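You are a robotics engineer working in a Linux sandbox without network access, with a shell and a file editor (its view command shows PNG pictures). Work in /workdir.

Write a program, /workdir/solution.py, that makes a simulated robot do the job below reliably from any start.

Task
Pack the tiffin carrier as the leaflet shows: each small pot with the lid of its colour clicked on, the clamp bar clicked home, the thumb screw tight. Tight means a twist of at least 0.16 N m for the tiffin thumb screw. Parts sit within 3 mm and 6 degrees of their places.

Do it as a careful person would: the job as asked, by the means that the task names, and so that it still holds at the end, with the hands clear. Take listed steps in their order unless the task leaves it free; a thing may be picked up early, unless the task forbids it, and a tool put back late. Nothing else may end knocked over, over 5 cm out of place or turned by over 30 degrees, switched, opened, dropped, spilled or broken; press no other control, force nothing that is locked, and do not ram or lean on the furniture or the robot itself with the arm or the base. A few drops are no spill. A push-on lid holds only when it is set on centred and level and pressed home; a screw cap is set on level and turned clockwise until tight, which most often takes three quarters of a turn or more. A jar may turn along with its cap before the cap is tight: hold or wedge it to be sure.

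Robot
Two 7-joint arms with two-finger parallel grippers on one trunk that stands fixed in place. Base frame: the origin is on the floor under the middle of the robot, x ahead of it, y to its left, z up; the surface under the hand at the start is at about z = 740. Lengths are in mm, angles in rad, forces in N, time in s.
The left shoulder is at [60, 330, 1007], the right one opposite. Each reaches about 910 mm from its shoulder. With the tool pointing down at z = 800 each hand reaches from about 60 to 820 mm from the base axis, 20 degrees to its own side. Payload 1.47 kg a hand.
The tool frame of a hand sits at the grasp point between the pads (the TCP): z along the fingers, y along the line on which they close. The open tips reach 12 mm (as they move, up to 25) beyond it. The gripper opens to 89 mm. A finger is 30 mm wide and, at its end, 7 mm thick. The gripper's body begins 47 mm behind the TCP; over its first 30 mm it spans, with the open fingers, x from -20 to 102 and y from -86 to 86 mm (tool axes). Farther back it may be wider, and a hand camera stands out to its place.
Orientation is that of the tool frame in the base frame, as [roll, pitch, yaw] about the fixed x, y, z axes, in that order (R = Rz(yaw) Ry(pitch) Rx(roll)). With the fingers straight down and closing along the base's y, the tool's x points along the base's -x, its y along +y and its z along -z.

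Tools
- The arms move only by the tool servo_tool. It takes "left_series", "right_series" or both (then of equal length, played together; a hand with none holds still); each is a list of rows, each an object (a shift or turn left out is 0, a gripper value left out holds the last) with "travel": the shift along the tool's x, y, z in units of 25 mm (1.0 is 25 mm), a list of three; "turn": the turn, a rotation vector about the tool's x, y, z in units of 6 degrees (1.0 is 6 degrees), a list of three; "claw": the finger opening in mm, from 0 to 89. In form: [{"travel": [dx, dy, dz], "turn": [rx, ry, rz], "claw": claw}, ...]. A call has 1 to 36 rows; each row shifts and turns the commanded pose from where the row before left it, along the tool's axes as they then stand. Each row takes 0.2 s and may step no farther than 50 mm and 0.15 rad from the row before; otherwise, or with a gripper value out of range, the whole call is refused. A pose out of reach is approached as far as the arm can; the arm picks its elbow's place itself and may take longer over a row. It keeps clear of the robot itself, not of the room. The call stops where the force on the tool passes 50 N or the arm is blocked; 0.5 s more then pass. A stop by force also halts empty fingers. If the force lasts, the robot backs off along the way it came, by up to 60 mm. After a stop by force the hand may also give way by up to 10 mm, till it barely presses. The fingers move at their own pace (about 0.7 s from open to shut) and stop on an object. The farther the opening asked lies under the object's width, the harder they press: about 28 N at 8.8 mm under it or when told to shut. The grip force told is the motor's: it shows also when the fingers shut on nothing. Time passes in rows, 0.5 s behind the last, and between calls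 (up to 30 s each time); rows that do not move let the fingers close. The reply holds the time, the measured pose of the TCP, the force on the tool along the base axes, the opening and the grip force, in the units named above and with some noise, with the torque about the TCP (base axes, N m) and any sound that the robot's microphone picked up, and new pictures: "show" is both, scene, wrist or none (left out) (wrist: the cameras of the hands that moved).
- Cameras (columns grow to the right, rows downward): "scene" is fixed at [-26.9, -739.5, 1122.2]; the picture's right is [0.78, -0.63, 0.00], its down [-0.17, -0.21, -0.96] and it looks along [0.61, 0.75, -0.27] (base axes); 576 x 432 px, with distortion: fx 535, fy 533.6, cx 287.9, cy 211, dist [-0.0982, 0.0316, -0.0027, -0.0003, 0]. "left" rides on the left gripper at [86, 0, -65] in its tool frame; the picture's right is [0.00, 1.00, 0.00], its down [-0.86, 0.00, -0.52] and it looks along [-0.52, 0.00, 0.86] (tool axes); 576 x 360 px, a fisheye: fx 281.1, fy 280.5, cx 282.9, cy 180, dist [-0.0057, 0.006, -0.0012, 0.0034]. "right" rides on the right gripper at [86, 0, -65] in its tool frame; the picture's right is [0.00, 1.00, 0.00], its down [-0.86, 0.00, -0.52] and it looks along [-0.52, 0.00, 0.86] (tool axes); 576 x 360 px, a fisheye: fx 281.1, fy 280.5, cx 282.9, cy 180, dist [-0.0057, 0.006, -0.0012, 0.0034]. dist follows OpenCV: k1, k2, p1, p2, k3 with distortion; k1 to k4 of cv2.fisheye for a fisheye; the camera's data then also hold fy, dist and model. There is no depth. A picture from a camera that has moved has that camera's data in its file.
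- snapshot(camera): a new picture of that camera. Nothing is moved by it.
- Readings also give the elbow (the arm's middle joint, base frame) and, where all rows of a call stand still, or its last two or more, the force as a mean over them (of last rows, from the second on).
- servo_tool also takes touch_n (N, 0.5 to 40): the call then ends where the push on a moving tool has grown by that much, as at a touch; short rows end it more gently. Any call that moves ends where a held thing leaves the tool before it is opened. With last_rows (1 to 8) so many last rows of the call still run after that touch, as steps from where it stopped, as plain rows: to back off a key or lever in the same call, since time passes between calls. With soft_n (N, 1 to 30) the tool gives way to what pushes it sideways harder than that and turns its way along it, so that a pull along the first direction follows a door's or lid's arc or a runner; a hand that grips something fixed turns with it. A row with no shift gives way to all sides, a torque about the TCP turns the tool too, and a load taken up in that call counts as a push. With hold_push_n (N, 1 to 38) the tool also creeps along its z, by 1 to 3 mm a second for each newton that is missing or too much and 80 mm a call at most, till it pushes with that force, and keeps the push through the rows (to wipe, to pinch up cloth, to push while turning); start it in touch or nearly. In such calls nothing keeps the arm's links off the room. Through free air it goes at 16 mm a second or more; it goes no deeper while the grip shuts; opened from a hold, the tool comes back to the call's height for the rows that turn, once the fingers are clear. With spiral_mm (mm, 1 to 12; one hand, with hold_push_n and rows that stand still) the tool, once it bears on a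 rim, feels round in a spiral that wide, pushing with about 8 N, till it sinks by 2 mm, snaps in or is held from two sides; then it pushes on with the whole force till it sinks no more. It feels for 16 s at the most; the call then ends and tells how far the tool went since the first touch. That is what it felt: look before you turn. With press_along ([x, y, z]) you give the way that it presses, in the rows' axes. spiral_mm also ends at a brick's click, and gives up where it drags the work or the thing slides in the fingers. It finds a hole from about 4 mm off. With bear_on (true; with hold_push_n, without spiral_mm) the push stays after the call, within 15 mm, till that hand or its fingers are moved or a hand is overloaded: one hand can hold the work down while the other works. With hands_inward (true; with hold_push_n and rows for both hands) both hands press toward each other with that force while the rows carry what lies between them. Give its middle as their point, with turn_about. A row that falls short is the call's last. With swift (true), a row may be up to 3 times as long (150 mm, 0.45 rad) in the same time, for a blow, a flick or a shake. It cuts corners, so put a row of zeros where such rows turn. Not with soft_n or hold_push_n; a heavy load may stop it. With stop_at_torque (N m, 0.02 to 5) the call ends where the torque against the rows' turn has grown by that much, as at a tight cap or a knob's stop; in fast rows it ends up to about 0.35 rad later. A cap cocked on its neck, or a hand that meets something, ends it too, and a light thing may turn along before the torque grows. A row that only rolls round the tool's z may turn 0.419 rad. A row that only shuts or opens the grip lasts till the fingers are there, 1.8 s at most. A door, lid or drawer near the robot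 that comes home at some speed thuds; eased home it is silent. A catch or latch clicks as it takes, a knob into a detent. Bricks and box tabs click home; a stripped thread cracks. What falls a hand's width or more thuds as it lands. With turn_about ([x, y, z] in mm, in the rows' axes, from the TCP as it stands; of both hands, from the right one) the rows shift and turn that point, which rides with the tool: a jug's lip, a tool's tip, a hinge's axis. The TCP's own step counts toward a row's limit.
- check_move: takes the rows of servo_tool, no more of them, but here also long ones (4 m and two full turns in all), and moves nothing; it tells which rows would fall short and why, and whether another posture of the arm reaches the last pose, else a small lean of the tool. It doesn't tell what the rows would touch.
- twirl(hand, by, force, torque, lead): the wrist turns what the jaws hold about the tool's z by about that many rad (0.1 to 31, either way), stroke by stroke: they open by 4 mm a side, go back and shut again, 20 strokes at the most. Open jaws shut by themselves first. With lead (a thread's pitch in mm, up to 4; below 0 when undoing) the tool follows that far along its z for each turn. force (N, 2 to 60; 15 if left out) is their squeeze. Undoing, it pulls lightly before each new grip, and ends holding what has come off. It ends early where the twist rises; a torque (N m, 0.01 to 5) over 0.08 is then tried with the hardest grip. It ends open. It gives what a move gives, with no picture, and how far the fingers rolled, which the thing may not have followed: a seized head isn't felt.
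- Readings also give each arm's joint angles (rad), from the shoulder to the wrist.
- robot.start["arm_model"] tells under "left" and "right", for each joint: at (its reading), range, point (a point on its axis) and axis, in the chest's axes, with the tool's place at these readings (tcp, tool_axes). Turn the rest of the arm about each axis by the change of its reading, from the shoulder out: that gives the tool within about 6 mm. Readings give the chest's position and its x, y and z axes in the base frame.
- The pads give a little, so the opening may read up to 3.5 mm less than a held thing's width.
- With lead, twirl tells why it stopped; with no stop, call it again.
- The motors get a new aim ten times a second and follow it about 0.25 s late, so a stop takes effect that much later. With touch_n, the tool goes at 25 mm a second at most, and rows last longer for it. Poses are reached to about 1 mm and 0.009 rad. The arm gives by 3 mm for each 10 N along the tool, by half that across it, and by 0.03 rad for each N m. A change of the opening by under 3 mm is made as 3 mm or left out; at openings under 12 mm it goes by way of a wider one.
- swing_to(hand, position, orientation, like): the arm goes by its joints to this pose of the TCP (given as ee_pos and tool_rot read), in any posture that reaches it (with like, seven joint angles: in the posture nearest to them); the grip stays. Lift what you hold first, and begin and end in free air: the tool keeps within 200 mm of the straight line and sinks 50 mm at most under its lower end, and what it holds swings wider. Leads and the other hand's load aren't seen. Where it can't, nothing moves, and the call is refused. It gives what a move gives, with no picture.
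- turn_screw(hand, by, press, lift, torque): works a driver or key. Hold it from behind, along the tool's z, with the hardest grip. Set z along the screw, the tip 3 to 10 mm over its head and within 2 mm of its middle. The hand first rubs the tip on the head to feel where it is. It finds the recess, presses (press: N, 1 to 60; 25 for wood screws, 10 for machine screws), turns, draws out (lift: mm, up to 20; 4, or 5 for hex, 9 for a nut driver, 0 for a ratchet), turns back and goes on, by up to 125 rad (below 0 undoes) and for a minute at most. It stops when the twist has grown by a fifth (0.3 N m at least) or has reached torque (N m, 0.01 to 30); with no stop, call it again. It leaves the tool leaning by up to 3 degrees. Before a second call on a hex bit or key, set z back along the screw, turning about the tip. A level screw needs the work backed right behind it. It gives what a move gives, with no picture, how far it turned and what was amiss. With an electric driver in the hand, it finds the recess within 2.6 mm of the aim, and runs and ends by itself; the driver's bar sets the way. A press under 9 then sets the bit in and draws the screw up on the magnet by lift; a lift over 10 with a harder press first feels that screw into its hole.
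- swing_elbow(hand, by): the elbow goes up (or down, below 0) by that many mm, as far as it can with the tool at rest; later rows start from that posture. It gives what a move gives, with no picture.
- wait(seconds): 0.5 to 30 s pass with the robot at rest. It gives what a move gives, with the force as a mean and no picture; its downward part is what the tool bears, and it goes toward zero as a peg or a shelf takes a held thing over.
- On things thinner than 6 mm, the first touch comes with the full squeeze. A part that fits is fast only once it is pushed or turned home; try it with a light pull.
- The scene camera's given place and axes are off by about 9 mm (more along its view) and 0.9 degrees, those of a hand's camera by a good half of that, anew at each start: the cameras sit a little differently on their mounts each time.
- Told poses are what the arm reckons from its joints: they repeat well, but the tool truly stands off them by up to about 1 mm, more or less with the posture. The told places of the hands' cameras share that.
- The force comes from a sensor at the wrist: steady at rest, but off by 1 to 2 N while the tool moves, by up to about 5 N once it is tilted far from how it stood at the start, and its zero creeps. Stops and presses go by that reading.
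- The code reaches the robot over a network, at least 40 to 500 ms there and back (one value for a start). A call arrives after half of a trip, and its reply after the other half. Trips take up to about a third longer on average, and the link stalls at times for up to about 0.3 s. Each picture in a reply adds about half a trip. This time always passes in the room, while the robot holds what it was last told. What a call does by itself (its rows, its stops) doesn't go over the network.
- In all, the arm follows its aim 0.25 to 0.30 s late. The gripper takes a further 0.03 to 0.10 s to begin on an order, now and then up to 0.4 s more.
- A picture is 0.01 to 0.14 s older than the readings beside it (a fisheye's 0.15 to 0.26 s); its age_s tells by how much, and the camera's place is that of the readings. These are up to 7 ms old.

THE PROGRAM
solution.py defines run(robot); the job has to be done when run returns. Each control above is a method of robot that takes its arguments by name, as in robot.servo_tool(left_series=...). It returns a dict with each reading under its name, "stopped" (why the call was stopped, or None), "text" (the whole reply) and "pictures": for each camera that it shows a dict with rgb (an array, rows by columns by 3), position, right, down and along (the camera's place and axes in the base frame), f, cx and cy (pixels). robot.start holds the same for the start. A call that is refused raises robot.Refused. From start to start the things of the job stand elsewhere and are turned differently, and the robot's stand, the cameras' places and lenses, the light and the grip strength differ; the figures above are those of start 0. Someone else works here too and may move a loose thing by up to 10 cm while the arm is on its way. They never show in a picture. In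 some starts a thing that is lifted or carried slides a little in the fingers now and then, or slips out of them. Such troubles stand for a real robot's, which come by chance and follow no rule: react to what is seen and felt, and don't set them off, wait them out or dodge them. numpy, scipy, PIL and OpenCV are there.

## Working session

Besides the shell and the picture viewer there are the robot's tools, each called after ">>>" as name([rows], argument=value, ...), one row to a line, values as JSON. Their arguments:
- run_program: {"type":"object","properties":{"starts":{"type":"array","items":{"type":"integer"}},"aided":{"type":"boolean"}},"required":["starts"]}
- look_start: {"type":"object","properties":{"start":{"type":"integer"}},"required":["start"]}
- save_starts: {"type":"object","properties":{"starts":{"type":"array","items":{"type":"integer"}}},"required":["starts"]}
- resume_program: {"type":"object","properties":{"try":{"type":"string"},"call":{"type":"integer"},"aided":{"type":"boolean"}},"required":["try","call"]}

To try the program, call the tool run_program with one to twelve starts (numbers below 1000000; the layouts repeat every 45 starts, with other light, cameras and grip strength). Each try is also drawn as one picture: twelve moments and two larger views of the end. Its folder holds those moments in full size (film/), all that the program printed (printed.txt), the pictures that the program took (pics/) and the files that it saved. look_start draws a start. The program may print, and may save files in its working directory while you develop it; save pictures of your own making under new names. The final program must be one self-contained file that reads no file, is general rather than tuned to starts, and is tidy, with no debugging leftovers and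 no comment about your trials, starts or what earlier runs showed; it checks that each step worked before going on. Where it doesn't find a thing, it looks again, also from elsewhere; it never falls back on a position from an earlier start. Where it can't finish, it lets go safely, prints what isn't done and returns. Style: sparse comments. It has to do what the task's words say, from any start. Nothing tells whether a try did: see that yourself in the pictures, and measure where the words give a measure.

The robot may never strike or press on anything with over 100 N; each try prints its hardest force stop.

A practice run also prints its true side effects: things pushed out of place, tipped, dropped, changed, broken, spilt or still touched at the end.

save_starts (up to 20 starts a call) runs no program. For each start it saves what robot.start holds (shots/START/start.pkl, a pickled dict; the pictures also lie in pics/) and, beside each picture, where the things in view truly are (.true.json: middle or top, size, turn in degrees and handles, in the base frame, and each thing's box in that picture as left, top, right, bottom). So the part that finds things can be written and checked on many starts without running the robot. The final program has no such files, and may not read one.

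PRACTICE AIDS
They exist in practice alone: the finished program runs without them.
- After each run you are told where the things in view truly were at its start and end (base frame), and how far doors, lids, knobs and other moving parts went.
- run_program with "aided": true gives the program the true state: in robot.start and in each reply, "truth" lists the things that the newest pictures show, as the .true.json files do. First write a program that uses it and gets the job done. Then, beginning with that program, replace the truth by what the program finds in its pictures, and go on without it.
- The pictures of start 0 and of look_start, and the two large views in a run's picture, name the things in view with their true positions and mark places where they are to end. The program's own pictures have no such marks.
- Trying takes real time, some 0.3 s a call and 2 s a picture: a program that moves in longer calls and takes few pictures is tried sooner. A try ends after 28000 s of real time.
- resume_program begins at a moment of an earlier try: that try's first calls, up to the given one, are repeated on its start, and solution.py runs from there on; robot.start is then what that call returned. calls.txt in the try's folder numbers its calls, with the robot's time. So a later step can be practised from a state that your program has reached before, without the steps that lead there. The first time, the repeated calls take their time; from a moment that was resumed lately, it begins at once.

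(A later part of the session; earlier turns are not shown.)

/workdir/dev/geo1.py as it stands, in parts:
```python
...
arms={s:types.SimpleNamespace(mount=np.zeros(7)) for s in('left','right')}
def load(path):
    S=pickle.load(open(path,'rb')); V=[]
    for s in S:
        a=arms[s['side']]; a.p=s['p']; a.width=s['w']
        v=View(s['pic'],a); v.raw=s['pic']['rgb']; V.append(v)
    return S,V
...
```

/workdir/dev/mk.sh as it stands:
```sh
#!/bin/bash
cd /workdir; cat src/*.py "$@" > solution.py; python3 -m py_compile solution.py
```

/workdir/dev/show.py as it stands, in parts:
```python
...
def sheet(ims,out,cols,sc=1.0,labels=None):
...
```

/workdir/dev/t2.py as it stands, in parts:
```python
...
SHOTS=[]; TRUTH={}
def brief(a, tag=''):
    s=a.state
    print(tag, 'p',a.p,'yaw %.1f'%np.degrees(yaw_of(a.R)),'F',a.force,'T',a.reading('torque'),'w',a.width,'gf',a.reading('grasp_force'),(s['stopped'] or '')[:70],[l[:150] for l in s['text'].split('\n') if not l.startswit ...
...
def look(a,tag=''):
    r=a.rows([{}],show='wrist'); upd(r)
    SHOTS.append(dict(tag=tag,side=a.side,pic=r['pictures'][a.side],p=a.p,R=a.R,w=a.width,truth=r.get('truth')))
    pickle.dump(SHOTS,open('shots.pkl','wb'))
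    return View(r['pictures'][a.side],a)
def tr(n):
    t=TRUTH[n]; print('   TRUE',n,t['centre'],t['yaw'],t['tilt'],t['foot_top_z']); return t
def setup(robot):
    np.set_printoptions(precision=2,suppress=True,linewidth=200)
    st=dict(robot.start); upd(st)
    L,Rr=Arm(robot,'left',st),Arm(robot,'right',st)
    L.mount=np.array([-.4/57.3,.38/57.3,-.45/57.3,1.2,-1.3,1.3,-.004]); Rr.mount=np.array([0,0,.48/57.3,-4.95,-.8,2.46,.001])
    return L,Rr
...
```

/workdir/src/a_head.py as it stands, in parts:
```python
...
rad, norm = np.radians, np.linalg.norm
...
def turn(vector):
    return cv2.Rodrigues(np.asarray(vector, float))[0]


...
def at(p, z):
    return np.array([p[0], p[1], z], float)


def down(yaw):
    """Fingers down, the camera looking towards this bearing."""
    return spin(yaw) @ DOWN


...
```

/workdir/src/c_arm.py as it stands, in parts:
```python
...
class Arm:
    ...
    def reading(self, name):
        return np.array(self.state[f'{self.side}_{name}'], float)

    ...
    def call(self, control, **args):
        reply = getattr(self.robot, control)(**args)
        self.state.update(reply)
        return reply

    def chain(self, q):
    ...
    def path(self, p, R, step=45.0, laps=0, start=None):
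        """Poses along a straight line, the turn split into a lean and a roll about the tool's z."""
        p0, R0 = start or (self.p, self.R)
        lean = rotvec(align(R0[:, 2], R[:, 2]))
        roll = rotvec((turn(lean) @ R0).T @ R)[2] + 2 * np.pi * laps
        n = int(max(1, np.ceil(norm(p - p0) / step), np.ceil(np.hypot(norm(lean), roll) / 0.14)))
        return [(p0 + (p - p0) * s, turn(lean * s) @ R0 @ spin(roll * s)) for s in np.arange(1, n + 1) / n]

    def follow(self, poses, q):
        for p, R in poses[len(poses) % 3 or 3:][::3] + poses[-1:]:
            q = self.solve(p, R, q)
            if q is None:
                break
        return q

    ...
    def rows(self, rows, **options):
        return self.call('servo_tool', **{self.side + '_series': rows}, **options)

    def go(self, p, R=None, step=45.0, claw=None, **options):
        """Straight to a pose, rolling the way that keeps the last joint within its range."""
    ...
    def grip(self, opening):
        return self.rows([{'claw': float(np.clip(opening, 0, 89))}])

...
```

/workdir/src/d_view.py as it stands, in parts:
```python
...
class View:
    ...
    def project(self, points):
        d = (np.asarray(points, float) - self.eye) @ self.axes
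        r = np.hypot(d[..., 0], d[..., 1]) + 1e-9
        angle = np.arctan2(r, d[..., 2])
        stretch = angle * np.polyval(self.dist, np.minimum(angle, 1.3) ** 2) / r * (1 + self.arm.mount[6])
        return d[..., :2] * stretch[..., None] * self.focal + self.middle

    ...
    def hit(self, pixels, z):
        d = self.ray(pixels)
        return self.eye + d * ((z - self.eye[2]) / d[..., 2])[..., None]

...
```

>>> resume_program(try="runs/013_start1", call=383, aided=true)

```text
start 1: the program ran to its end; ended at 748 s after 24 calls; force stops 0; side effects: none; picture: runs/014_start1/film.png
truly, at the start (base frame, mm): rice tin middle [543.0, 249.0, 774.0], turned 177.0 degrees; dal tin middle [512.0, 433.0, 774.0], turned -154.0 degrees; egg curry tin middle [310.0, 513.0, 774.0], turned -103.0 degrees; divided tin middle [320.0, 265.0, 774.0], turned -90.0 degrees; chutney pot middle [267.0, 128.0, 764.0], turned 131.0 degrees; laddoo middle [288.0, -330.0, 768.0], turned 47.0 degrees; pickle pot middle [329.0, -164.0, 764.0], turned -161.0 degrees; laddoo middle [321.0, 9.0, 768.0], turned 168.0 degrees; tiffin lid middle [463.0, -56.0, 765.0], turned 86.0 degrees; chutney pot lid middle [247.0, 6.0, 758.0], turned 12.0 degrees; pickle pot lid middle [417.0, -276.0, 758.0], turned -28.0 degrees; tiffin clamp bar middle [485.0, -255.0, 770.0], turned -90.0 degrees; tiffin thumb screw middle [273.0, -255.0, 767.0], turned 116.0 degrees; tiffin frame middle [450.0, 90.0, 856.0], turned -90.0 degrees; tiffin parts board middle [400.0, 90.0, 757.0], turned -90.0 degrees; tiffin leaflet middle [737.0, 22.0, 873.0], turned -89.0 degrees
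truly, at the end (base frame, mm): rice tin middle [452.0, 92.0, 780.0], turned 90.0 degrees; dal tin middle [452.0, 92.0, 820.0], turned 90.0 degrees; egg curry tin middle [452.0, 92.0, 860.0], turned 90.0 degrees; divided tin middle [452.0, 92.0, 900.0], turned -90.0 degrees; tiffin lid middle [452.0, 93.0, 931.0], turned 86.0 degrees; tiffin clamp bar middle [451.0, 91.0, 957.0], turned -90.0 degrees; tiffin thumb screw middle [451.0, 91.0, 968.0], turned -73.0 degrees; tiffin frame middle [451.0, 91.0, 856.0], turned -90.0 degrees; tiffin parts board middle [400.0, 90.0, 757.0], turned -90.0 degrees; tiffin leaflet middle [737.0, 22.0, 873.0], turned -89.0 degrees
 1001.2] yaw -180.1 F [ 0.8 -0.7 -0.5] T [0.12 0.14 0.01] w 44.3 gf 0.0  ['fingers rolled: 3.142', 'strokes: 3']
['fingers rolled: 3.142', 'strokes: 3'] ['stopped', 'text', 'clock', 'chest position', 'chest axes', 'fingers rolled', 'strokes', 'truth', 'pictures']
   TRUE tiffin thumb screw [451.0, 91.0, 971.0] 99.0 0 [952.0, 990.0]
   TRUE tiffin frame [451.0, 91.0, 856.0] -90.0 0 [752.0, 961.0]
twirl p [ 450.7   91.  1000.8] yaw -180.1 F [ 0.7 -0.9 -0.5] T [0.14 0.11 0.02] w 44.3 gf 0.0  ['fingers rolled: 3.142', 'strokes: 3']
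['fingers rolled: 3.142', 'strokes: 3'] ['stopped', 'text', 'clock', 'chest position', 'chest axes', 'fingers rolled', 'strokes', 'truth', 'pictures']
   TRUE tiffin thumb screw [451.0, 91.0, 970.0] -80.0 0 [951.0, 990.0]
   TRUE tiffin frame [451.0, 91.0, 856.0] -90.0 0 [752.0, 961.0]
twirl p [ 450.8   91.1 1000.4] yaw -176.0 F [ 0.7 -0.9 -0.4] T [0.14 0.12 0.01] w 44.3 gf 0.0  ['fingers rolled: 3.142', 'strokes: 3']
['fingers rolled: 3.142', 'strokes: 3'] ['stopped', 'text', 'clock', 'chest position', 'chest axes', 'fingers rolled', 'strokes', 'truth', 'pictures']
   TRUE tiffin thumb screw [451.0, 91.0, 970.0] 104.0 0 [950.0, 989.0]
   TRUE tiffin frame [451.0, 91.0, 856.0] -90.0 0 [752.0, 961.0]
twirl p [450.2  91.2 999.7] yaw -176.2 F [ 0.4 -0.8 -0.4] T [0.11 0.07 0.02] w 44.3 gf 0.0  ['fingers rolled: 3.142', 'strokes: 3']
['fingers rolled: 3.142', 'strokes: 3'] ['stopped', 'text', 'clock', 'chest position', 'chest axes', 'fingers rolled', 'strokes', 'truth', 'pictures']
   TRUE tiffin thumb screw [451.0, 91.0, 969.0] -76.0 0 [950.0, 988.0]
   TRUE tiffin frame [451.0, 91.0, 856.0] -90.0 0 [752.0, 961.0]
twirl p [451.1  90.7 998.8] yaw -175.9 F [ 0.5 -0.7 -0.6] T [0.1  0.1  0.02] w 44.3 gf 0.0  ['fingers rolled: 3.142', 'strokes: 3']
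['fingers rolled: 3.142', 'strokes: 3'] ['stopped', 'text', 'clock', 'chest position', 'chest axes', 'fingers rolled', 'strokes', 'truth', 'pictures']
   TRUE tiffin thumb screw [451.0, 91.0, 968.0] 106.0 0 [949.0, 988.0]
   TRUE tiffin frame [451.0, 91.0, 856.0] -90.0 0 [752.0, 961.0]
twirl p [451.6  90.3 998.6] yaw -175.9 F [ 0.4 -0.7 -0.5] T [0.11 0.06 0.02] w 44.3 gf 0.0  ['fingers rolled: 3.142', 'strokes: 3']
['fingers rolled: 3.142', 'strokes: 3'] ['stopped', 'text', 'clock', 'chest position', 'chest axes', 'fingers rolled', 'strokes', 'truth', 'pictures']
   TRUE tiffin thumb screw [451.0, 91.0, 968.0] -73.0 0 [949.0, 987.0]
   TRUE tiffin frame [451.0, 91.0, 856.0] -90.0 0 [752.0, 961.0]
```

```bash
cd /workdir; head -8 runs/014_start1/printed.txt | cut -c1-200; tail -1 runs/014_start1/calls.txt; cat > dev/t11.py <<'E'
def run(robot):
    L,a=setup(robot)
    for k in range(3):
        r=a.call('twirl',hand='right',by=20,force=15,torque=0.22,lead=1.25); brief(a,'twirl'); 
        print(r['text'], r['stopped'])
        look(a,'tw'); tr('tiffin thumb screw'); tr('tiffin frame');tr('tiffin lid'); tr('tiffin clamp bar')
        if r['stopped'] or r['fingers rolled']<19: break
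E
dev/mk.sh dev/t2.py dev/t11.py
```

```text
   TRUE tiffin thumb screw [451.0, 91.0, 972.0] -81.0 0 [952.0, 991.0]
[ 1.49  0.45 -0.93  1.37  0.36  1.5  -1.29]
   TRUE tiffin thumb screw [451.0, 91.0, 972.0] -81.0 0 [952.0, 991.0]
[449.51  91.12 983.  ] rot [0. 0. 0.] sc 0.97 n 79
down p [ 449.5   92.1 1002.2] yaw -180.3 F [ 0.6 -0.7 -0.3] T [0.1  0.11 0.01] w 50.5 gf 0.1  []
twirl p [ 451.2   91.1 1001.2] yaw -180.1 F [ 0.8 -0.7 -0.5] T [0.12 0.14 0.01] w 44.3 gf 0.0  ['fingers rolled: 3.142', 'strokes: 3']
['fingers rolled: 3.142', 'strokes: 3'] ['stopped', 'text', 'clock', 'chest position', 'chest axes', 'fingers rolled', 'strokes', 'truth', 'pictures']
   TRUE tiffin thumb screw [451.0, 91.0, 971.0] 99.0 0 [952.0, 990.0]
407 747.8 s servo_tool
```

>>> resume_program(try="runs/014_start1", call=407, aided=true)

```text
start 1: the program ran to its end; ended at 813 s after 2 calls; force stops 0; side effects: none; picture: runs/015_start1/film.png
truly, at the start (base frame, mm): rice tin middle [543.0, 249.0, 774.0], turned 177.0 degrees; dal tin middle [512.0, 433.0, 774.0], turned -154.0 degrees; egg curry tin middle [310.0, 513.0, 774.0], turned -103.0 degrees; divided tin middle [320.0, 265.0, 774.0], turned -90.0 degrees; chutney pot middle [267.0, 128.0, 764.0], turned 131.0 degrees; laddoo middle [288.0, -330.0, 768.0], turned 47.0 degrees; pickle pot middle [329.0, -164.0, 764.0], turned -161.0 degrees; laddoo middle [321.0, 9.0, 768.0], turned 168.0 degrees; tiffin lid middle [463.0, -56.0, 765.0], turned 86.0 degrees; chutney pot lid middle [247.0, 6.0, 758.0], turned 12.0 degrees; pickle pot lid middle [417.0, -276.0, 758.0], turned -28.0 degrees; tiffin clamp bar middle [485.0, -255.0, 770.0], turned -90.0 degrees; tiffin thumb screw middle [273.0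, -255.0, 767.0], turned 116.0 degrees; tiffin frame middle [450.0, 90.0, 856.0], turned -90.0 degrees; tiffin parts board middle [400.0, 90.0, 757.0], turned -90.0 degrees; tiffin leaflet middle [737.0, 22.0, 873.0], turned -89.0 degrees
truly, at the end (base frame, mm): rice tin middle [452.0, 92.0, 780.0], turned 90.0 degrees; dal tin middle [452.0, 92.0, 820.0], turned 90.0 degrees; egg curry tin middle [452.0, 92.0, 860.0], turned 90.0 degrees; divided tin middle [452.0, 92.0, 900.0], turned -90.0 degrees; tiffin lid middle [452.0, 93.0, 931.0], turned 86.0 degrees; tiffin clamp bar middle [451.0, 91.0, 957.0], turned -90.0 degrees; tiffin thumb screw middle [451.0, 91.0, 964.0], turned -12.0 degrees; tiffin frame middle [451.0, 91.0, 856.0], turned -90.0 degrees; tiffin parts board middle [400.0, 90.0, 757.0], turned -90.0 degrees; tiffin leaflet middle [737.0, 22.0, 873.0], turned -89.0 degrees
twirl p [450.8  90.5 995.9] yaw 63.6 F [ 0.4 -0.9 -0.5] T [0.13 0.05 0.02] w 44.0 gf 0.1  ['fingers rolled: 17.802', 'strokes: 7']
clock: 811.9
left_ee_pos: [329.9, 400.1, 1049.4]
left_tool_rot: [3.136, 0.0, 0.0]
left_ft_force: [-1.0, 0.7, 0.0]
left_mean force: [-1.05, 0.53, -0.03]
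left_torque: [-0.09, -0.14, 0.01]
left_width: 88.8
left_grasp_force: 0.1
left_joint angles: [0.072, -0.716, -0.23, 2.396, -0.147, 1.45, -0.086]
left_elbow: [-91.9, 353.0, 1261.9]
right_ee_pos: [450.8, 90.5, 995.9]
right_tool_rot: [3.135, 0.021, -2.032]
right_ft_force: [0.4, -0.9, -0.5]
right_mean force: [0.25, -0.78, -0.6]
right_torque: [0.13, 0.05, 0.02]
right_width: 44.0
right_grasp_force: 0.1
right_joint angles: [0.838, 0.326, -0.026, 1.541, 0.021, 1.257, 2.84]
right_elbow: [157.2, -223.9, 1268.1]
chest position: [-0.0, -0.1, 1007.0]
chest axes: [[1.0, 0.0, 0.0], [0.0, 1.0, 0.0], [0.0, 0.0, 1.0]]
fingers rolled: 17.802
strokes: 7 None
   TRUE tiffin thumb screw [451.0, 91.0, 964.0] -12.0 0 [945.0, 984.0]
   TRUE tiffin frame [451.0, 91.0, 856.0] -90.0 0 [752.0, 961.0]
   TRUE tiffin lid [452.0, 93.0, 931.0] 86.0 0 [918.0, 944.0]
   TRUE tiffin clamp bar [451.0, 91.0, 957.0] -90.0 0 [949.0, 965.0]
```

```bash
cd /workdir; cat > dev/t11.py <<'E'
def run(robot):
    L,a=setup(robot)
    for k in range(3):
        r=a.call('twirl',hand='right',by=12,force=15,torque=0.22,lead=1.25); brief(a,'twirl'); 
        print([l for l in r['text'].split('\n') if not l.startswith(('left_','right_','chest'))], r['stopped'], [k for k in r if not k.startswith(('left_','right_'))])
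        look(a,'tw'); tr('tiffin thumb screw'); tr('tiffin frame');tr('tiffin lid'); tr('tiffin clamp bar')
        if r['stopped'] or r['fingers rolled']<11: break
    p,R=a.p,a.R
    a.grip(0); brief(a,'grip')
    for k in range(8):
        a.rows([{'turn':[0,0,.25]},{},{}]); brief(a,'turn')
        if abs(a.reading('torque')[2])>.2: break
    look(a,'tw'); tr('tiffin thumb screw'); tr('tiffin frame');tr('tiffin lid'); tr('tiffin clamp bar')
    a.grip(44)
E
dev/mk.sh dev/t2.py dev/t11.py
```

```text
(no output)
```

>>> resume_program(try="runs/015_start1", call=409, aided=true)

```text
start 1: the program ran to its end; ended at 840 s after 6 calls; force stops 0; side effects: none; picture: runs/016_start1/film.png
truly, at the start (base frame, mm): rice tin middle [543.0, 249.0, 774.0], turned 177.0 degrees; dal tin middle [512.0, 433.0, 774.0], turned -154.0 degrees; egg curry tin middle [310.0, 513.0, 774.0], turned -103.0 degrees; divided tin middle [320.0, 265.0, 774.0], turned -90.0 degrees; chutney pot middle [267.0, 128.0, 764.0], turned 131.0 degrees; laddoo middle [288.0, -330.0, 768.0], turned 47.0 degrees; pickle pot middle [329.0, -164.0, 764.0], turned -161.0 degrees; laddoo middle [321.0, 9.0, 768.0], turned 168.0 degrees; tiffin lid middle [463.0, -56.0, 765.0], turned 86.0 degrees; chutney pot lid middle [247.0, 6.0, 758.0], turned 12.0 degrees; pickle pot lid middle [417.0, -276.0, 758.0], turned -28.0 degrees; tiffin clamp bar middle [485.0, -255.0, 770.0], turned -90.0 degrees; tiffin thumb screw middle [273.0, -255.0, 767.0], turned 116.0 degrees; tiffin frame middle [450.0, 90.0, 856.0], turned -90.0 degrees; tiffin parts board middle [400.0, 90.0, 757.0], turned -90.0 degrees; tiffin leaflet middle [737.0, 22.0, 873.0], turned -89.0 degrees
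truly, at the end (base frame, mm): rice tin middle [452.0, 92.0, 780.0], turned 90.0 degrees; dal tin middle [452.0, 92.0, 820.0], turned 90.0 degrees; egg curry tin middle [452.0, 92.0, 860.0], turned 89.0 degrees; divided tin middle [453.0, 92.0, 900.0], turned -90.0 degrees; tiffin lid middle [452.0, 93.0, 931.0], turned 85.0 degrees; tiffin clamp bar middle [451.0, 91.0, 957.0], turned -90.0 degrees; tiffin thumb screw middle [451.0, 91.0, 964.0], turned -74.0 degrees; tiffin frame middle [451.0, 91.0, 856.0], turned -90.0 degrees; tiffin parts board middle [400.0, 90.0, 757.0], turned -90.0 degrees; tiffin leaflet middle [737.0, 22.0, 873.0], turned -89.0 degrees
twirl p [451.2  91.3 996.5] yaw -117.9 F [ 0.4 -0.7 -0.5] T [0.1  0.07 0.02] w 44.0 gf 0.1 the twist at the wrist rose to the torque asked for ['fingers rolled: 0.698', 'strokes: 2']
['clock: 834.9', 'fingers rolled: 0.698', 'strokes: 2', 'stopped: the twist at the wrist rose to the torque asked for'] the twist at the wrist rose to the torque asked for ['stopped', 'text', 'clock', 'chest position', 'chest axes', 'fingers rolled', 'strokes', 'truth', 'pictures']
   TRUE tiffin thumb screw [451.0, 91.0, 964.0] -74.0 0 [945.0, 983.0]
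   TRUE tiffin frame [451.0, 91.0, 856.0] -90.0 0 [752.0, 961.0]
   TRUE tiffin lid [452.0, 93.0, 931.0] 85.0 0 [918.0, 944.0]
   TRUE tiffin clamp bar [451.0, 91.0, 957.0] -90.0 0 [949.0, 965.0]
grip p [451.2  91.3 996.5] yaw -118.0 F [ 0.2 -0.5 -0.4] T [0.1  0.07 0.02] w 28.9 gf 28.0  []
turn p [451.2  91.3 996.5] yaw -118.7 F [ 0.3 -0.6 -0.4] T [0.06 0.05 0.3 ] w 28.9 gf 28.4  []
   TRUE tiffin thumb screw [451.0, 91.0, 964.0] -74.0 0 [945.0, 983.0]
   TRUE tiffin frame [451.0, 91.0, 856.0] -90.0 0 [752.0, 961.0]
   TRUE tiffin lid [452.0, 93.0, 931.0] 85.0 0 [918.0, 944.0]
   TRUE tiffin clamp bar [451.0, 91.0, 957.0] -91.0 0 [949.0, 965.0]
```

```bash
cd /workdir; cat > dev/tab2.py <<'E'
import json,glob,sys,numpy as np
for s in range(20):
    d={}
    for c in ['scene','left','right']:
        for t in json.load(open(f'shots/{s}/pics/000_{c}.true.json'))['things']:
            d[(t['name'],tuple(t['centre']))]=t
    T=list(d.values()); F=[t for t in T if t['name']=='tiffin frame']
    F=F[0]['centre'] if F else None
    r=lambda t,sh:int(np.hypot(t['centre'][0]-60,t['centre'][1]-sh))
    tins=[t for t in T if t['name'].endswith(' tin')]; small=[t for t in T if any(k in t['name'] for k in('pot','laddoo','screw','bar','tiffin lid'))]
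    print(s,F,'n',len(T),'frame R/L',F and (int(np.hypot(F[0]-60,F[1]+330)),int(np.hypot(F[0]-60,F[1]-330))),'tinL max',max(r(t,330) for t in tins),'small R max/min',max(r(t,-330) for t in small),min(r(t,-330) for t in small),[(t['name'],t['tilt'],t['foot_top_z'][0]) for t in T if (t['tilt']>2 and t['tilt']!=90 or t['foot_top_z'][0]<749 or ('screw' in t['name'] and t['tilt']!=90)) and 'board' not in t['name'] and 'leaflet' not in t['name']])
E
python3 dev/tab2.py
```

```text
0 [550.0, 40.0, 856.0] n 15 frame R/L (614, 569) tinL max 577 small R max/min 611 363 []
1 [450.0, 90.0, 856.0] n 16 frame R/L (573, 457) tinL max 489 small R max/min 502 225 []
2 [450.0, 140.0, 856.0] n 16 frame R/L (610, 433) tinL max 513 small R max/min 566 240 []
3 [450.0, 90.0, 856.0] n 15 frame R/L (573, 457) tinL max 503 small R max/min 494 211 [('laddoo', 45, 729.0), ('tiffin thumb screw', 90, 736.0)]
4 [550.0, 90.0, 856.0] n 15 frame R/L (645, 545) tinL max 593 small R max/min 645 331 []
5 [500.0, 90.0, 856.0] n 15 frame R/L (608, 501) tinL max 514 small R max/min 605 246 []
6 [500.0, -10.0, 856.0] n 15 frame R/L (544, 556) tinL max 585 small R max/min 523 259 [('rice tin', 13, 735.0)]
7 [600.0, 40.0, 856.0] n 15 frame R/L (654, 612) tinL max 612 small R max/min 660 350 []
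8 [450.0, 140.0, 856.0] n 16 frame R/L (610, 433) tinL max 539 small R max/min 586 250 []
9 [450.0, 40.0, 856.0] n 16 frame R/L (537, 486) tinL max 508 small R max/min 488 229 []
10 [500.0, 40.0, 856.0] n 15 frame R/L (574, 526) tinL max 532 small R max/min 537 264 [('egg curry tin', 13, 732.0)]
11 [450.0, 90.0, 856.0] n 15 frame R/L (573, 457) tinL max 460 small R max/min 546 210 []
12 [450.0, 40.0, 856.0] n 16 frame R/L (537, 486) tinL max 494 small R max/min 510 199 []
13 [450.0, 40.0, 856.0] n 15 frame R/L (537, 486) tinL max 501 small R max/min 488 196 [('egg curry tin', 11, 733.0)]
14 [450.0, -10.0, 856.0] n 15 frame R/L (504, 517) tinL max 455 small R max/min 436 181 [('egg curry tin', 12, 736.0), ('tiffin thumb screw', 66, 724.0)]
15 [500.0, -10.0, 856.0] n 16 frame R/L (544, 556) tinL max 508 small R max/min 495 259 [('tiffin thumb screw', 180, 740.0)]
16 [450.0, 140.0, 856.0] n 16 frame R/L (610, 433) tinL max 456 small R max/min 564 324 []
17 [450.0, 90.0, 856.0] n 15 frame R/L (573, 457) tinL max 493 small R max/min 556 190 []
18 [500.0, 40.0, 856.0] n 16 frame R/L (574, 526) tinL max 544 small R max/min 511 243 []
19 [450.0, 90.0, 856.0] n 16 frame R/L (573, 457) tinL max 485 small R max/min 519 223 [('laddoo', 36, 732.0)]
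```

```bash
cd /workdir; cat > dev/tab3.py <<'E'
import json,glob,sys,numpy as np,cv2
im=np.full((760,1300,3),255,np.uint8)
col={'rice':(160,160,160),'dal':(0,190,220),'egg':(0,80,200),'divided':(200,100,0),'chutney':(0,160,0),'pickle':(0,0,220),'laddoo':(0,140,255),'screw':(200,0,200),'tiffin lid':(0,0,0)}
px=lambda x,y:(int(650-y*1.1),int(300-x*1.1))
cv2.rectangle(im,px(115,430),px(-215,-430),(0,0,0),1); cv2.circle(im,px(0,0),64,(0,0,0),2)
for s in range(20):
    d={}
    for c in ['scene','left','right']:
        for t in json.load(open(f'shots/{s}/pics/000_{c}.true.json'))['things']:
            d[(t['name'],tuple(t['centre']))]=t
    T=list(d.values()); F=np.array([t for t in T if t['name']=='tiffin frame'][0]['centre'])
    o=[]
    for t in T:
        c=np.array(t['centre'])-F
        k=[k for k in col if k in t['name']]
        if k:
            cv2.circle(im,px(*c[:2]),int(t['size'][1]/2*1.1),col[k[0]],1); o.append((int(np.hypot(*c[:2])),t['name'],c[:2].tolist()))
    g=[(int(np.hypot(*(np.array(a['centre'])-b['centre'])[:2])-a['size'][1]/2-b['size'][1]/2),a['name'],b['name']) for i,a in enumerate(T) for b in T[:i] if any(k in a['name'] for k in col) and any(k in b['name'] for k in col)]
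    print(s,sorted(o)[:2],sorted(g)[:2],[(round(t['centre'][0]-F[0]),round(t['centre'][1]-F[1]),t['yaw']) for t in T if 'leaflet' in t['name']])
cv2.imwrite('dev/a.png',im)
E
python3 dev/tab3.py
```

```text
0 [(110, 'laddoo', [-110.0, -6.0]), (141, 'laddoo', [-126.0, -65.0])] [(26, 'tiffin thumb screw', 'chutney pot lid'), (27, 'laddoo', 'laddoo')] []
1 [(146, 'tiffin lid', [13.0, -146.0]), (152, 'laddoo', [-129.0, -81.0])] [(37, 'chutney pot lid', 'laddoo'), (44, 'tiffin thumb screw', 'laddoo')] [(287, -68, -89.0)]
2 [(100, 'pickle pot lid', [-99.0, 16.0]), (148, 'chutney pot lid', [-75.0, -128.0])] [(43, 'chutney pot lid', 'tiffin lid'), (48, 'tiffin lid', 'pickle pot')] [(330, -78, -105.0)]
3 [(150, 'tiffin lid', [24.0, -149.0]), (192, 'rice tin', [107.0, 160.0])] [(-1, 'tiffin thumb screw', 'laddoo'), (46, 'divided tin', 'egg curry tin')] []
4 [(135, 'pickle pot', [-134.0, 19.0]), (155, 'rice tin', [39.0, 151.0])] [(34, 'tiffin thumb screw', 'laddoo'), (39, 'pickle pot', 'chutney pot')] []
5 [(143, 'pickle pot lid', [-116.0, -84.0]), (168, 'chutney pot lid', [-167.0, 21.0])] [(23, 'tiffin thumb screw', 'laddoo'), (28, 'pickle pot', 'laddoo')] []
6 [(157, 'laddoo', [-68.0, -142.0]), (175, 'chutney pot', [-174.0, 24.0])] [(47, 'chutney pot lid', 'laddoo'), (47, 'pickle pot lid', 'laddoo')] []
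7 [(108, 'pickle pot lid', [-108.0, 9.0]), (135, 'pickle pot', [-63.0, -120.0])] [(39, 'pickle pot lid', 'chutney pot'), (47, 'divided tin', 'rice tin')] []
8 [(114, 'chutney pot lid', [-110.0, 30.0]), (138, 'chutney pot', [-54.0, -127.0])] [(55, 'laddoo', 'chutney pot'), (58, 'chutney pot lid', 'divided tin')] [(334, -33, -96.0)]
9 [(141, 'pickle pot lid', [-92.0, -107.0]), (157, 'pickle pot', [-148.0, 54.0])] [(29, 'chutney pot lid', 'laddoo'), (41, 'chutney pot lid', 'pickle pot')] [(288, -2, -91.0)]
10 [(107, 'chutney pot', [-98.0, 45.0]), (150, 'tiffin lid', [8.0, -150.0])] [(42, 'pickle pot lid', 'chutney pot lid'), (49, 'laddoo', 'laddoo')] []
11 [(101, 'laddoo', [-94.0, 39.0]), (124, 'chutney pot', [-108.0, -61.0])] [(35, 'dal tin', 'rice tin'), (46, 'pickle pot', 'chutney pot')] []
12 [(145, 'tiffin thumb screw', [-137.0, -50.0]), (196, 'rice tin', [91.0, 174.0])] [(19, 'tiffin thumb screw', 'pickle pot lid'), (39, 'divided tin', 'egg curry tin')] [(327, -46, -87.0)]
13 [(185, 'chutney pot lid', [-185.0, 6.0]), (190, 'divided tin', [-140.0, 129.0])] [(28, 'laddoo', 'chutney pot'), (30, 'tiffin thumb screw', 'laddoo')] []
14 [(145, 'pickle pot', [-142.0, 30.0]), (178, 'rice tin', [35.0, 175.0])] [(36, 'pickle pot lid', 'chutney pot'), (54, 'pickle pot', 'divided tin')] []
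15 [(139, 'pickle pot lid', [-132.0, -45.0]), (141, 'chutney pot', [-87.0, -112.0])] [(20, 'chutney pot lid', 'laddoo'), (30, 'pickle pot lid', 'laddoo')] [(334, -11, -102.0)]
16 [(127, 'pickle pot lid', [-39.0, -121.0]), (174, 'tiffin lid', [64.0, -162.0])] [(32, 'pickle pot lid', 'tiffin lid'), (44, 'tiffin thumb screw', 'laddoo')] [(313, -16, -87.0)]
17 [(173, 'rice tin', [48.0, 167.0]), (175, 'divided tin', [-132.0, 116.0])] [(35, 'laddoo', 'chutney pot'), (41, 'pickle pot lid', 'laddoo')] []
18 [(174, 'divided tin', [-160.0, 69.0]), (178, 'rice tin', [35.0, 175.0])] [(22, 'tiffin lid', 'pickle pot'), (26, 'laddoo', 'chutney pot')] [(250, -130, -93.0)]
19 [(108, 'chutney pot', [-107.0, 16.0]), (162, 'pickle pot', [-152.0, -58.0])] [(20, 'chutney pot lid', 'pickle pot'), (44, 'tiffin thumb screw', 'pickle pot lid')] [(270, 1, -91.0)]
```

View /workdir/dev/a.png

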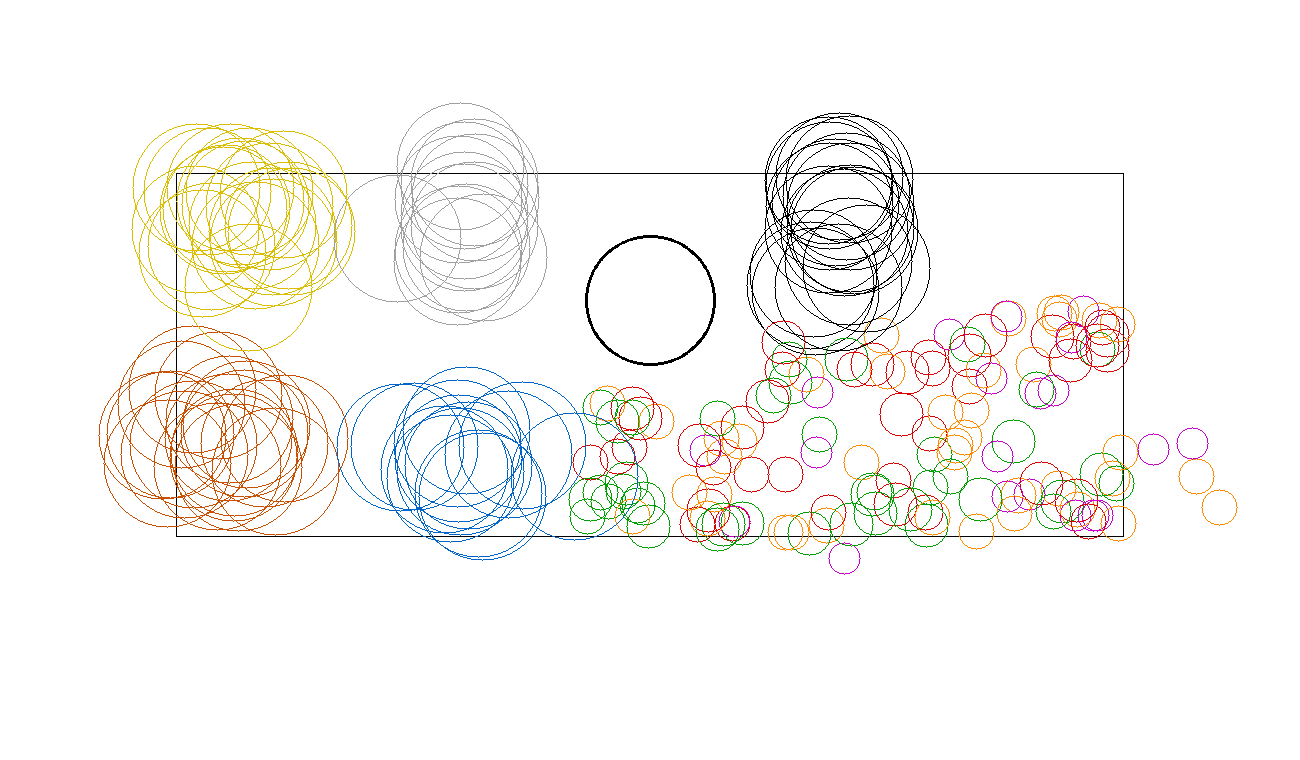

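```bash
cd /workdir; cat > dev/t12.py <<'E'
def level(phi,lean=np.pi/2):
    return down(phi+np.pi)@turn([0,lean,0])
def run(robot):
    L,a=setup(robot)
    a.go(at(a.p,1100)); a.go([400,-100,1100],down(rad(-80))); a.go([420,60,1130],level(rad(100),rad(80)))
    for yaw,w in ((190,45),(100,45),(100,89),(280,26)):
        L.go([360,380,850],down(rad(yaw)),claw=w); L.grip(w)
        look(a,f'{yaw}'); SHOTS[-1]['L']=(L.p,L.R,L.chain(L.q)[2]); pickle.dump(SHOTS,open('shots.pkl','wb'))
E
dev/mk.sh dev/t2.py dev/t12.py
```

```text
(no output)
```

>>> resume_program(try="runs/015_start1", call=409, aided=true)

```text
start 1: the program ran to its end; ended at 841 s after 15 calls; force stops 0; side effects: none; picture: runs/017_start1/film.png
truly, at the start (base frame, mm): rice tin middle [543.0, 249.0, 774.0], turned 177.0 degrees; dal tin middle [512.0, 433.0, 774.0], turned -154.0 degrees; egg curry tin middle [310.0, 513.0, 774.0], turned -103.0 degrees; divided tin middle [320.0, 265.0, 774.0], turned -90.0 degrees; chutney pot middle [267.0, 128.0, 764.0], turned 131.0 degrees; laddoo middle [288.0, -330.0, 768.0], turned 47.0 degrees; pickle pot middle [329.0, -164.0, 764.0], turned -161.0 degrees; laddoo middle [321.0, 9.0, 768.0], turned 168.0 degrees; tiffin lid middle [463.0, -56.0, 765.0], turned 86.0 degrees; chutney pot lid middle [247.0, 6.0, 758.0], turned 12.0 degrees; pickle pot lid middle [417.0, -276.0, 758.0], turned -28.0 degrees; tiffin clamp bar middle [485.0, -255.0, 770.0], turned -90.0 degrees; tiffin thumb screw middle [273.0, -255.0, 767.0], turned 116.0 degrees; tiffin frame middle [450.0, 90.0, 856.0], turned -90.0 degrees; tiffin parts board middle [400.0, 90.0, 757.0], turned -90.0 degrees; tiffin leaflet middle [737.0, 22.0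, 873.0], turned -89.0 degrees
truly, at the end (base frame, mm): rice tin middle [452.0, 92.0, 780.0], turned 90.0 degrees; dal tin middle [452.0, 92.0, 820.0], turned 90.0 degrees; egg curry tin middle [452.0, 92.0, 860.0], turned 90.0 degrees; divided tin middle [452.0, 92.0, 900.0], turned -90.0 degrees; tiffin lid middle [452.0, 93.0, 931.0], turned 86.0 degrees; tiffin clamp bar middle [451.0, 91.0, 957.0], turned -90.0 degrees; tiffin thumb screw middle [451.0, 91.0, 964.0], turned -12.0 degrees; tiffin frame middle [451.0, 91.0, 856.0], turned -90.0 degrees; tiffin parts board middle [400.0, 90.0, 757.0], turned -90.0 degrees; tiffin leaflet middle [737.0, 22.0, 873.0], turned -89.0 degrees
```

```bash
cd /workdir; cat > dev/geo5.py <<'E'
exec(open('dev/geo1.py').read())
for s,m in pickle.load(open('dev/mount1.pkl','rb')).items(): arms[s].mount=m
S,V=load('runs/017_start1/shots.pkl')
ims=[]
for s,v,ax in zip(S,V,(0,1,1,0)):
    p,R,_=s['L']; k=2.2
    ax=int(abs((R.T@(v.eye-p))[0])>abs((R.T@(v.eye-p))[1])); print(ax,R.T@(v.eye-p))
    U,Z=np.meshgrid(np.arange(-130,130,1/k),np.arange(-300,40,1/k))
    P=p+U[...,None]*R[:,ax]+Z[...,None]*R[:,2]
    uv=v.project(P).astype(np.float32)
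    im=cv2.remap(v.raw,uv[...,0],uv[...,1],cv2.INTER_CUBIC)
    for y in range(-120,130,20):
        for z in range(-300,40,20): cv2.circle(im,(int((y+130)*k),int((z+300)*k)),3 if y%100==0 and z%100==0 else 1,(255,0,0),-1)
    ims.append(im)
ims.append(V[0].raw.copy()); ims.append(V[2].raw.copy())
sheet(ims,'dev/a.png',3)
S,V=load('runs/013_start1/shots.pkl'); v=V[4]
for px in ((700,580),(980,618),(1050,553)):
    print(v.hit(np.array([575-(px[0]-633)/1.1,359-(px[1]-396)/1.1]),740))
E
python3 dev/geo5.py
```

```text
0 [   1.46  373.13 -371.27]
1 [ 372.22   -4.8  -372.93]
1 [ 373.51   -3.51 -370.44]
1 [-372.12    2.84 -371.91]
[966.69 699.79 740.  ]
[203.69 678.7  740.  ]
[170.39 387.5  740.  ]
```

View /workdir/dev/a.png

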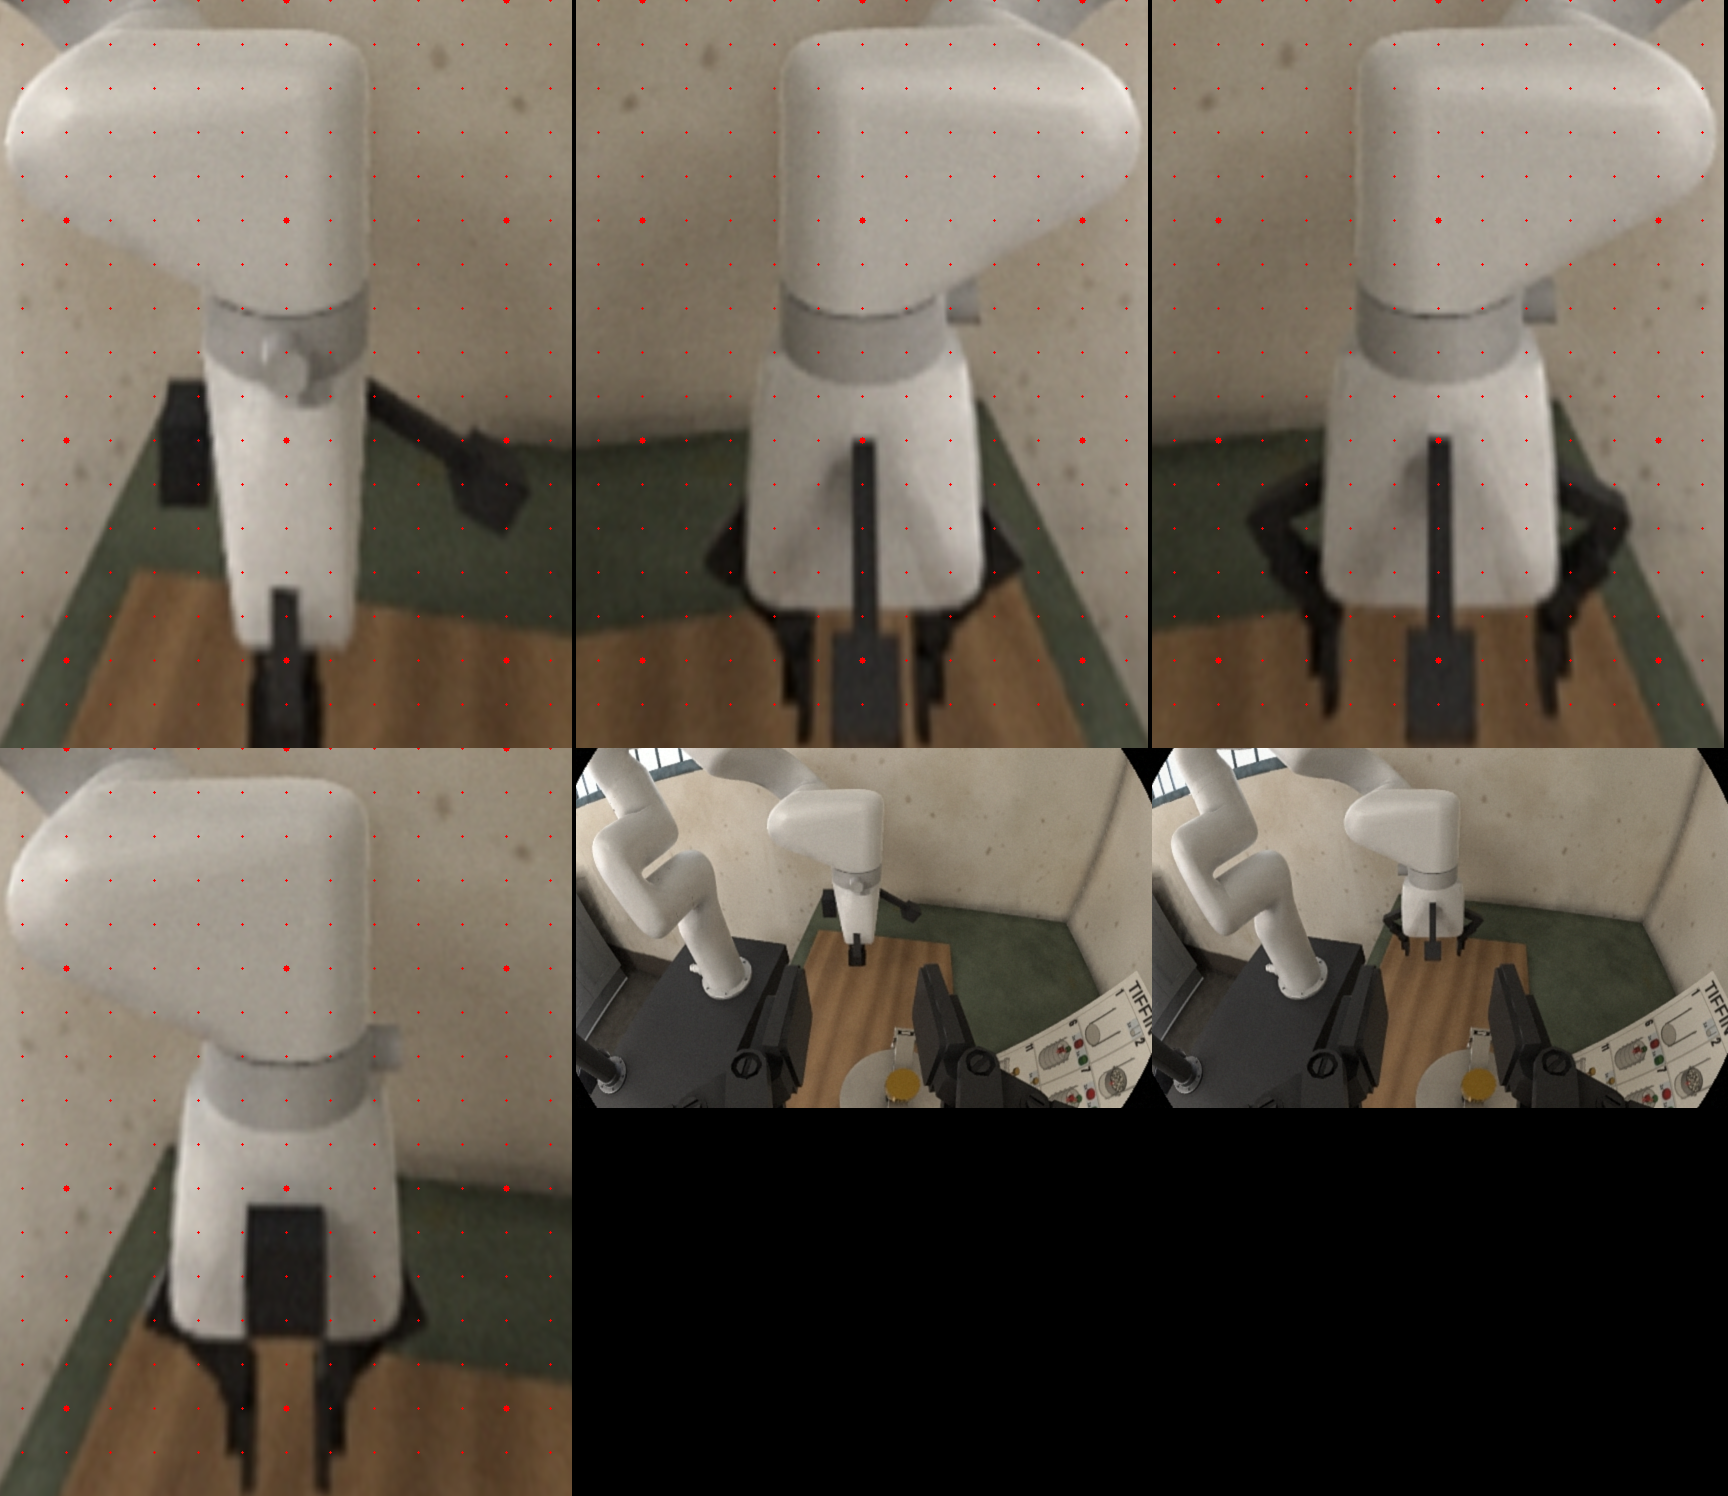

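```bash
cd /workdir; cat > dev/t13.py <<'E'
def run(robot):
    L,Rr=setup(robot); L.mount=np.zeros(7); Rr.mount=np.zeros(7)
    for a,views in ((L,[(450,200,270),(540,280,180),(450,300,90)]),(Rr,[(450,-100,90),(520,-180,180),(430,-180,270)])):
        ends=[abs(a.follow(a.path(at(v,1060),down(rad(v[2]))),a.q)[6]) for v in (views[0],views[2])]
        if ends[1]<ends[0]: views=views[::-1]
        for x,y,yaw in views:
            r=a.go([x,y,1060],down(rad(yaw))); look(a,'high'); print(a.side,a.p,a.q,a.reading('elbow'),r['stopped'])
        a.go([350,340*(1 if a is L else -1),1060],down(rad(180)))
    F=np.array(TRUTH['tiffin frame']['centre'])
    for a,off in ((L,[-50,290,0]),(Rr,[-60,-250,0])):
        c=F+off
        a.go(at(c,1040))
        for yaw in (90,180,270):
            r=a.go(at(c,900 if a is L else 880),down(rad(yaw))); look(a,'low'); print(a.side,a.p,a.q,a.reading('elbow'),r['stopped'])
        a.go(at(c,1010))
        for yaw in (270,90):
            r=a.go(at(F,1010),down(rad(yaw))); look(a,'frame'); print(a.side,a.p,a.q,a.reading('elbow'),r['stopped'])
        a.go([350,340*(1 if a is L else -1),1060],down(rad(180)))
    pickle.dump(TRUTH,open('truth.pkl','wb'))
E
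dev/mk.sh dev/t2.py dev/t13.py
```

```text
(no output)
```

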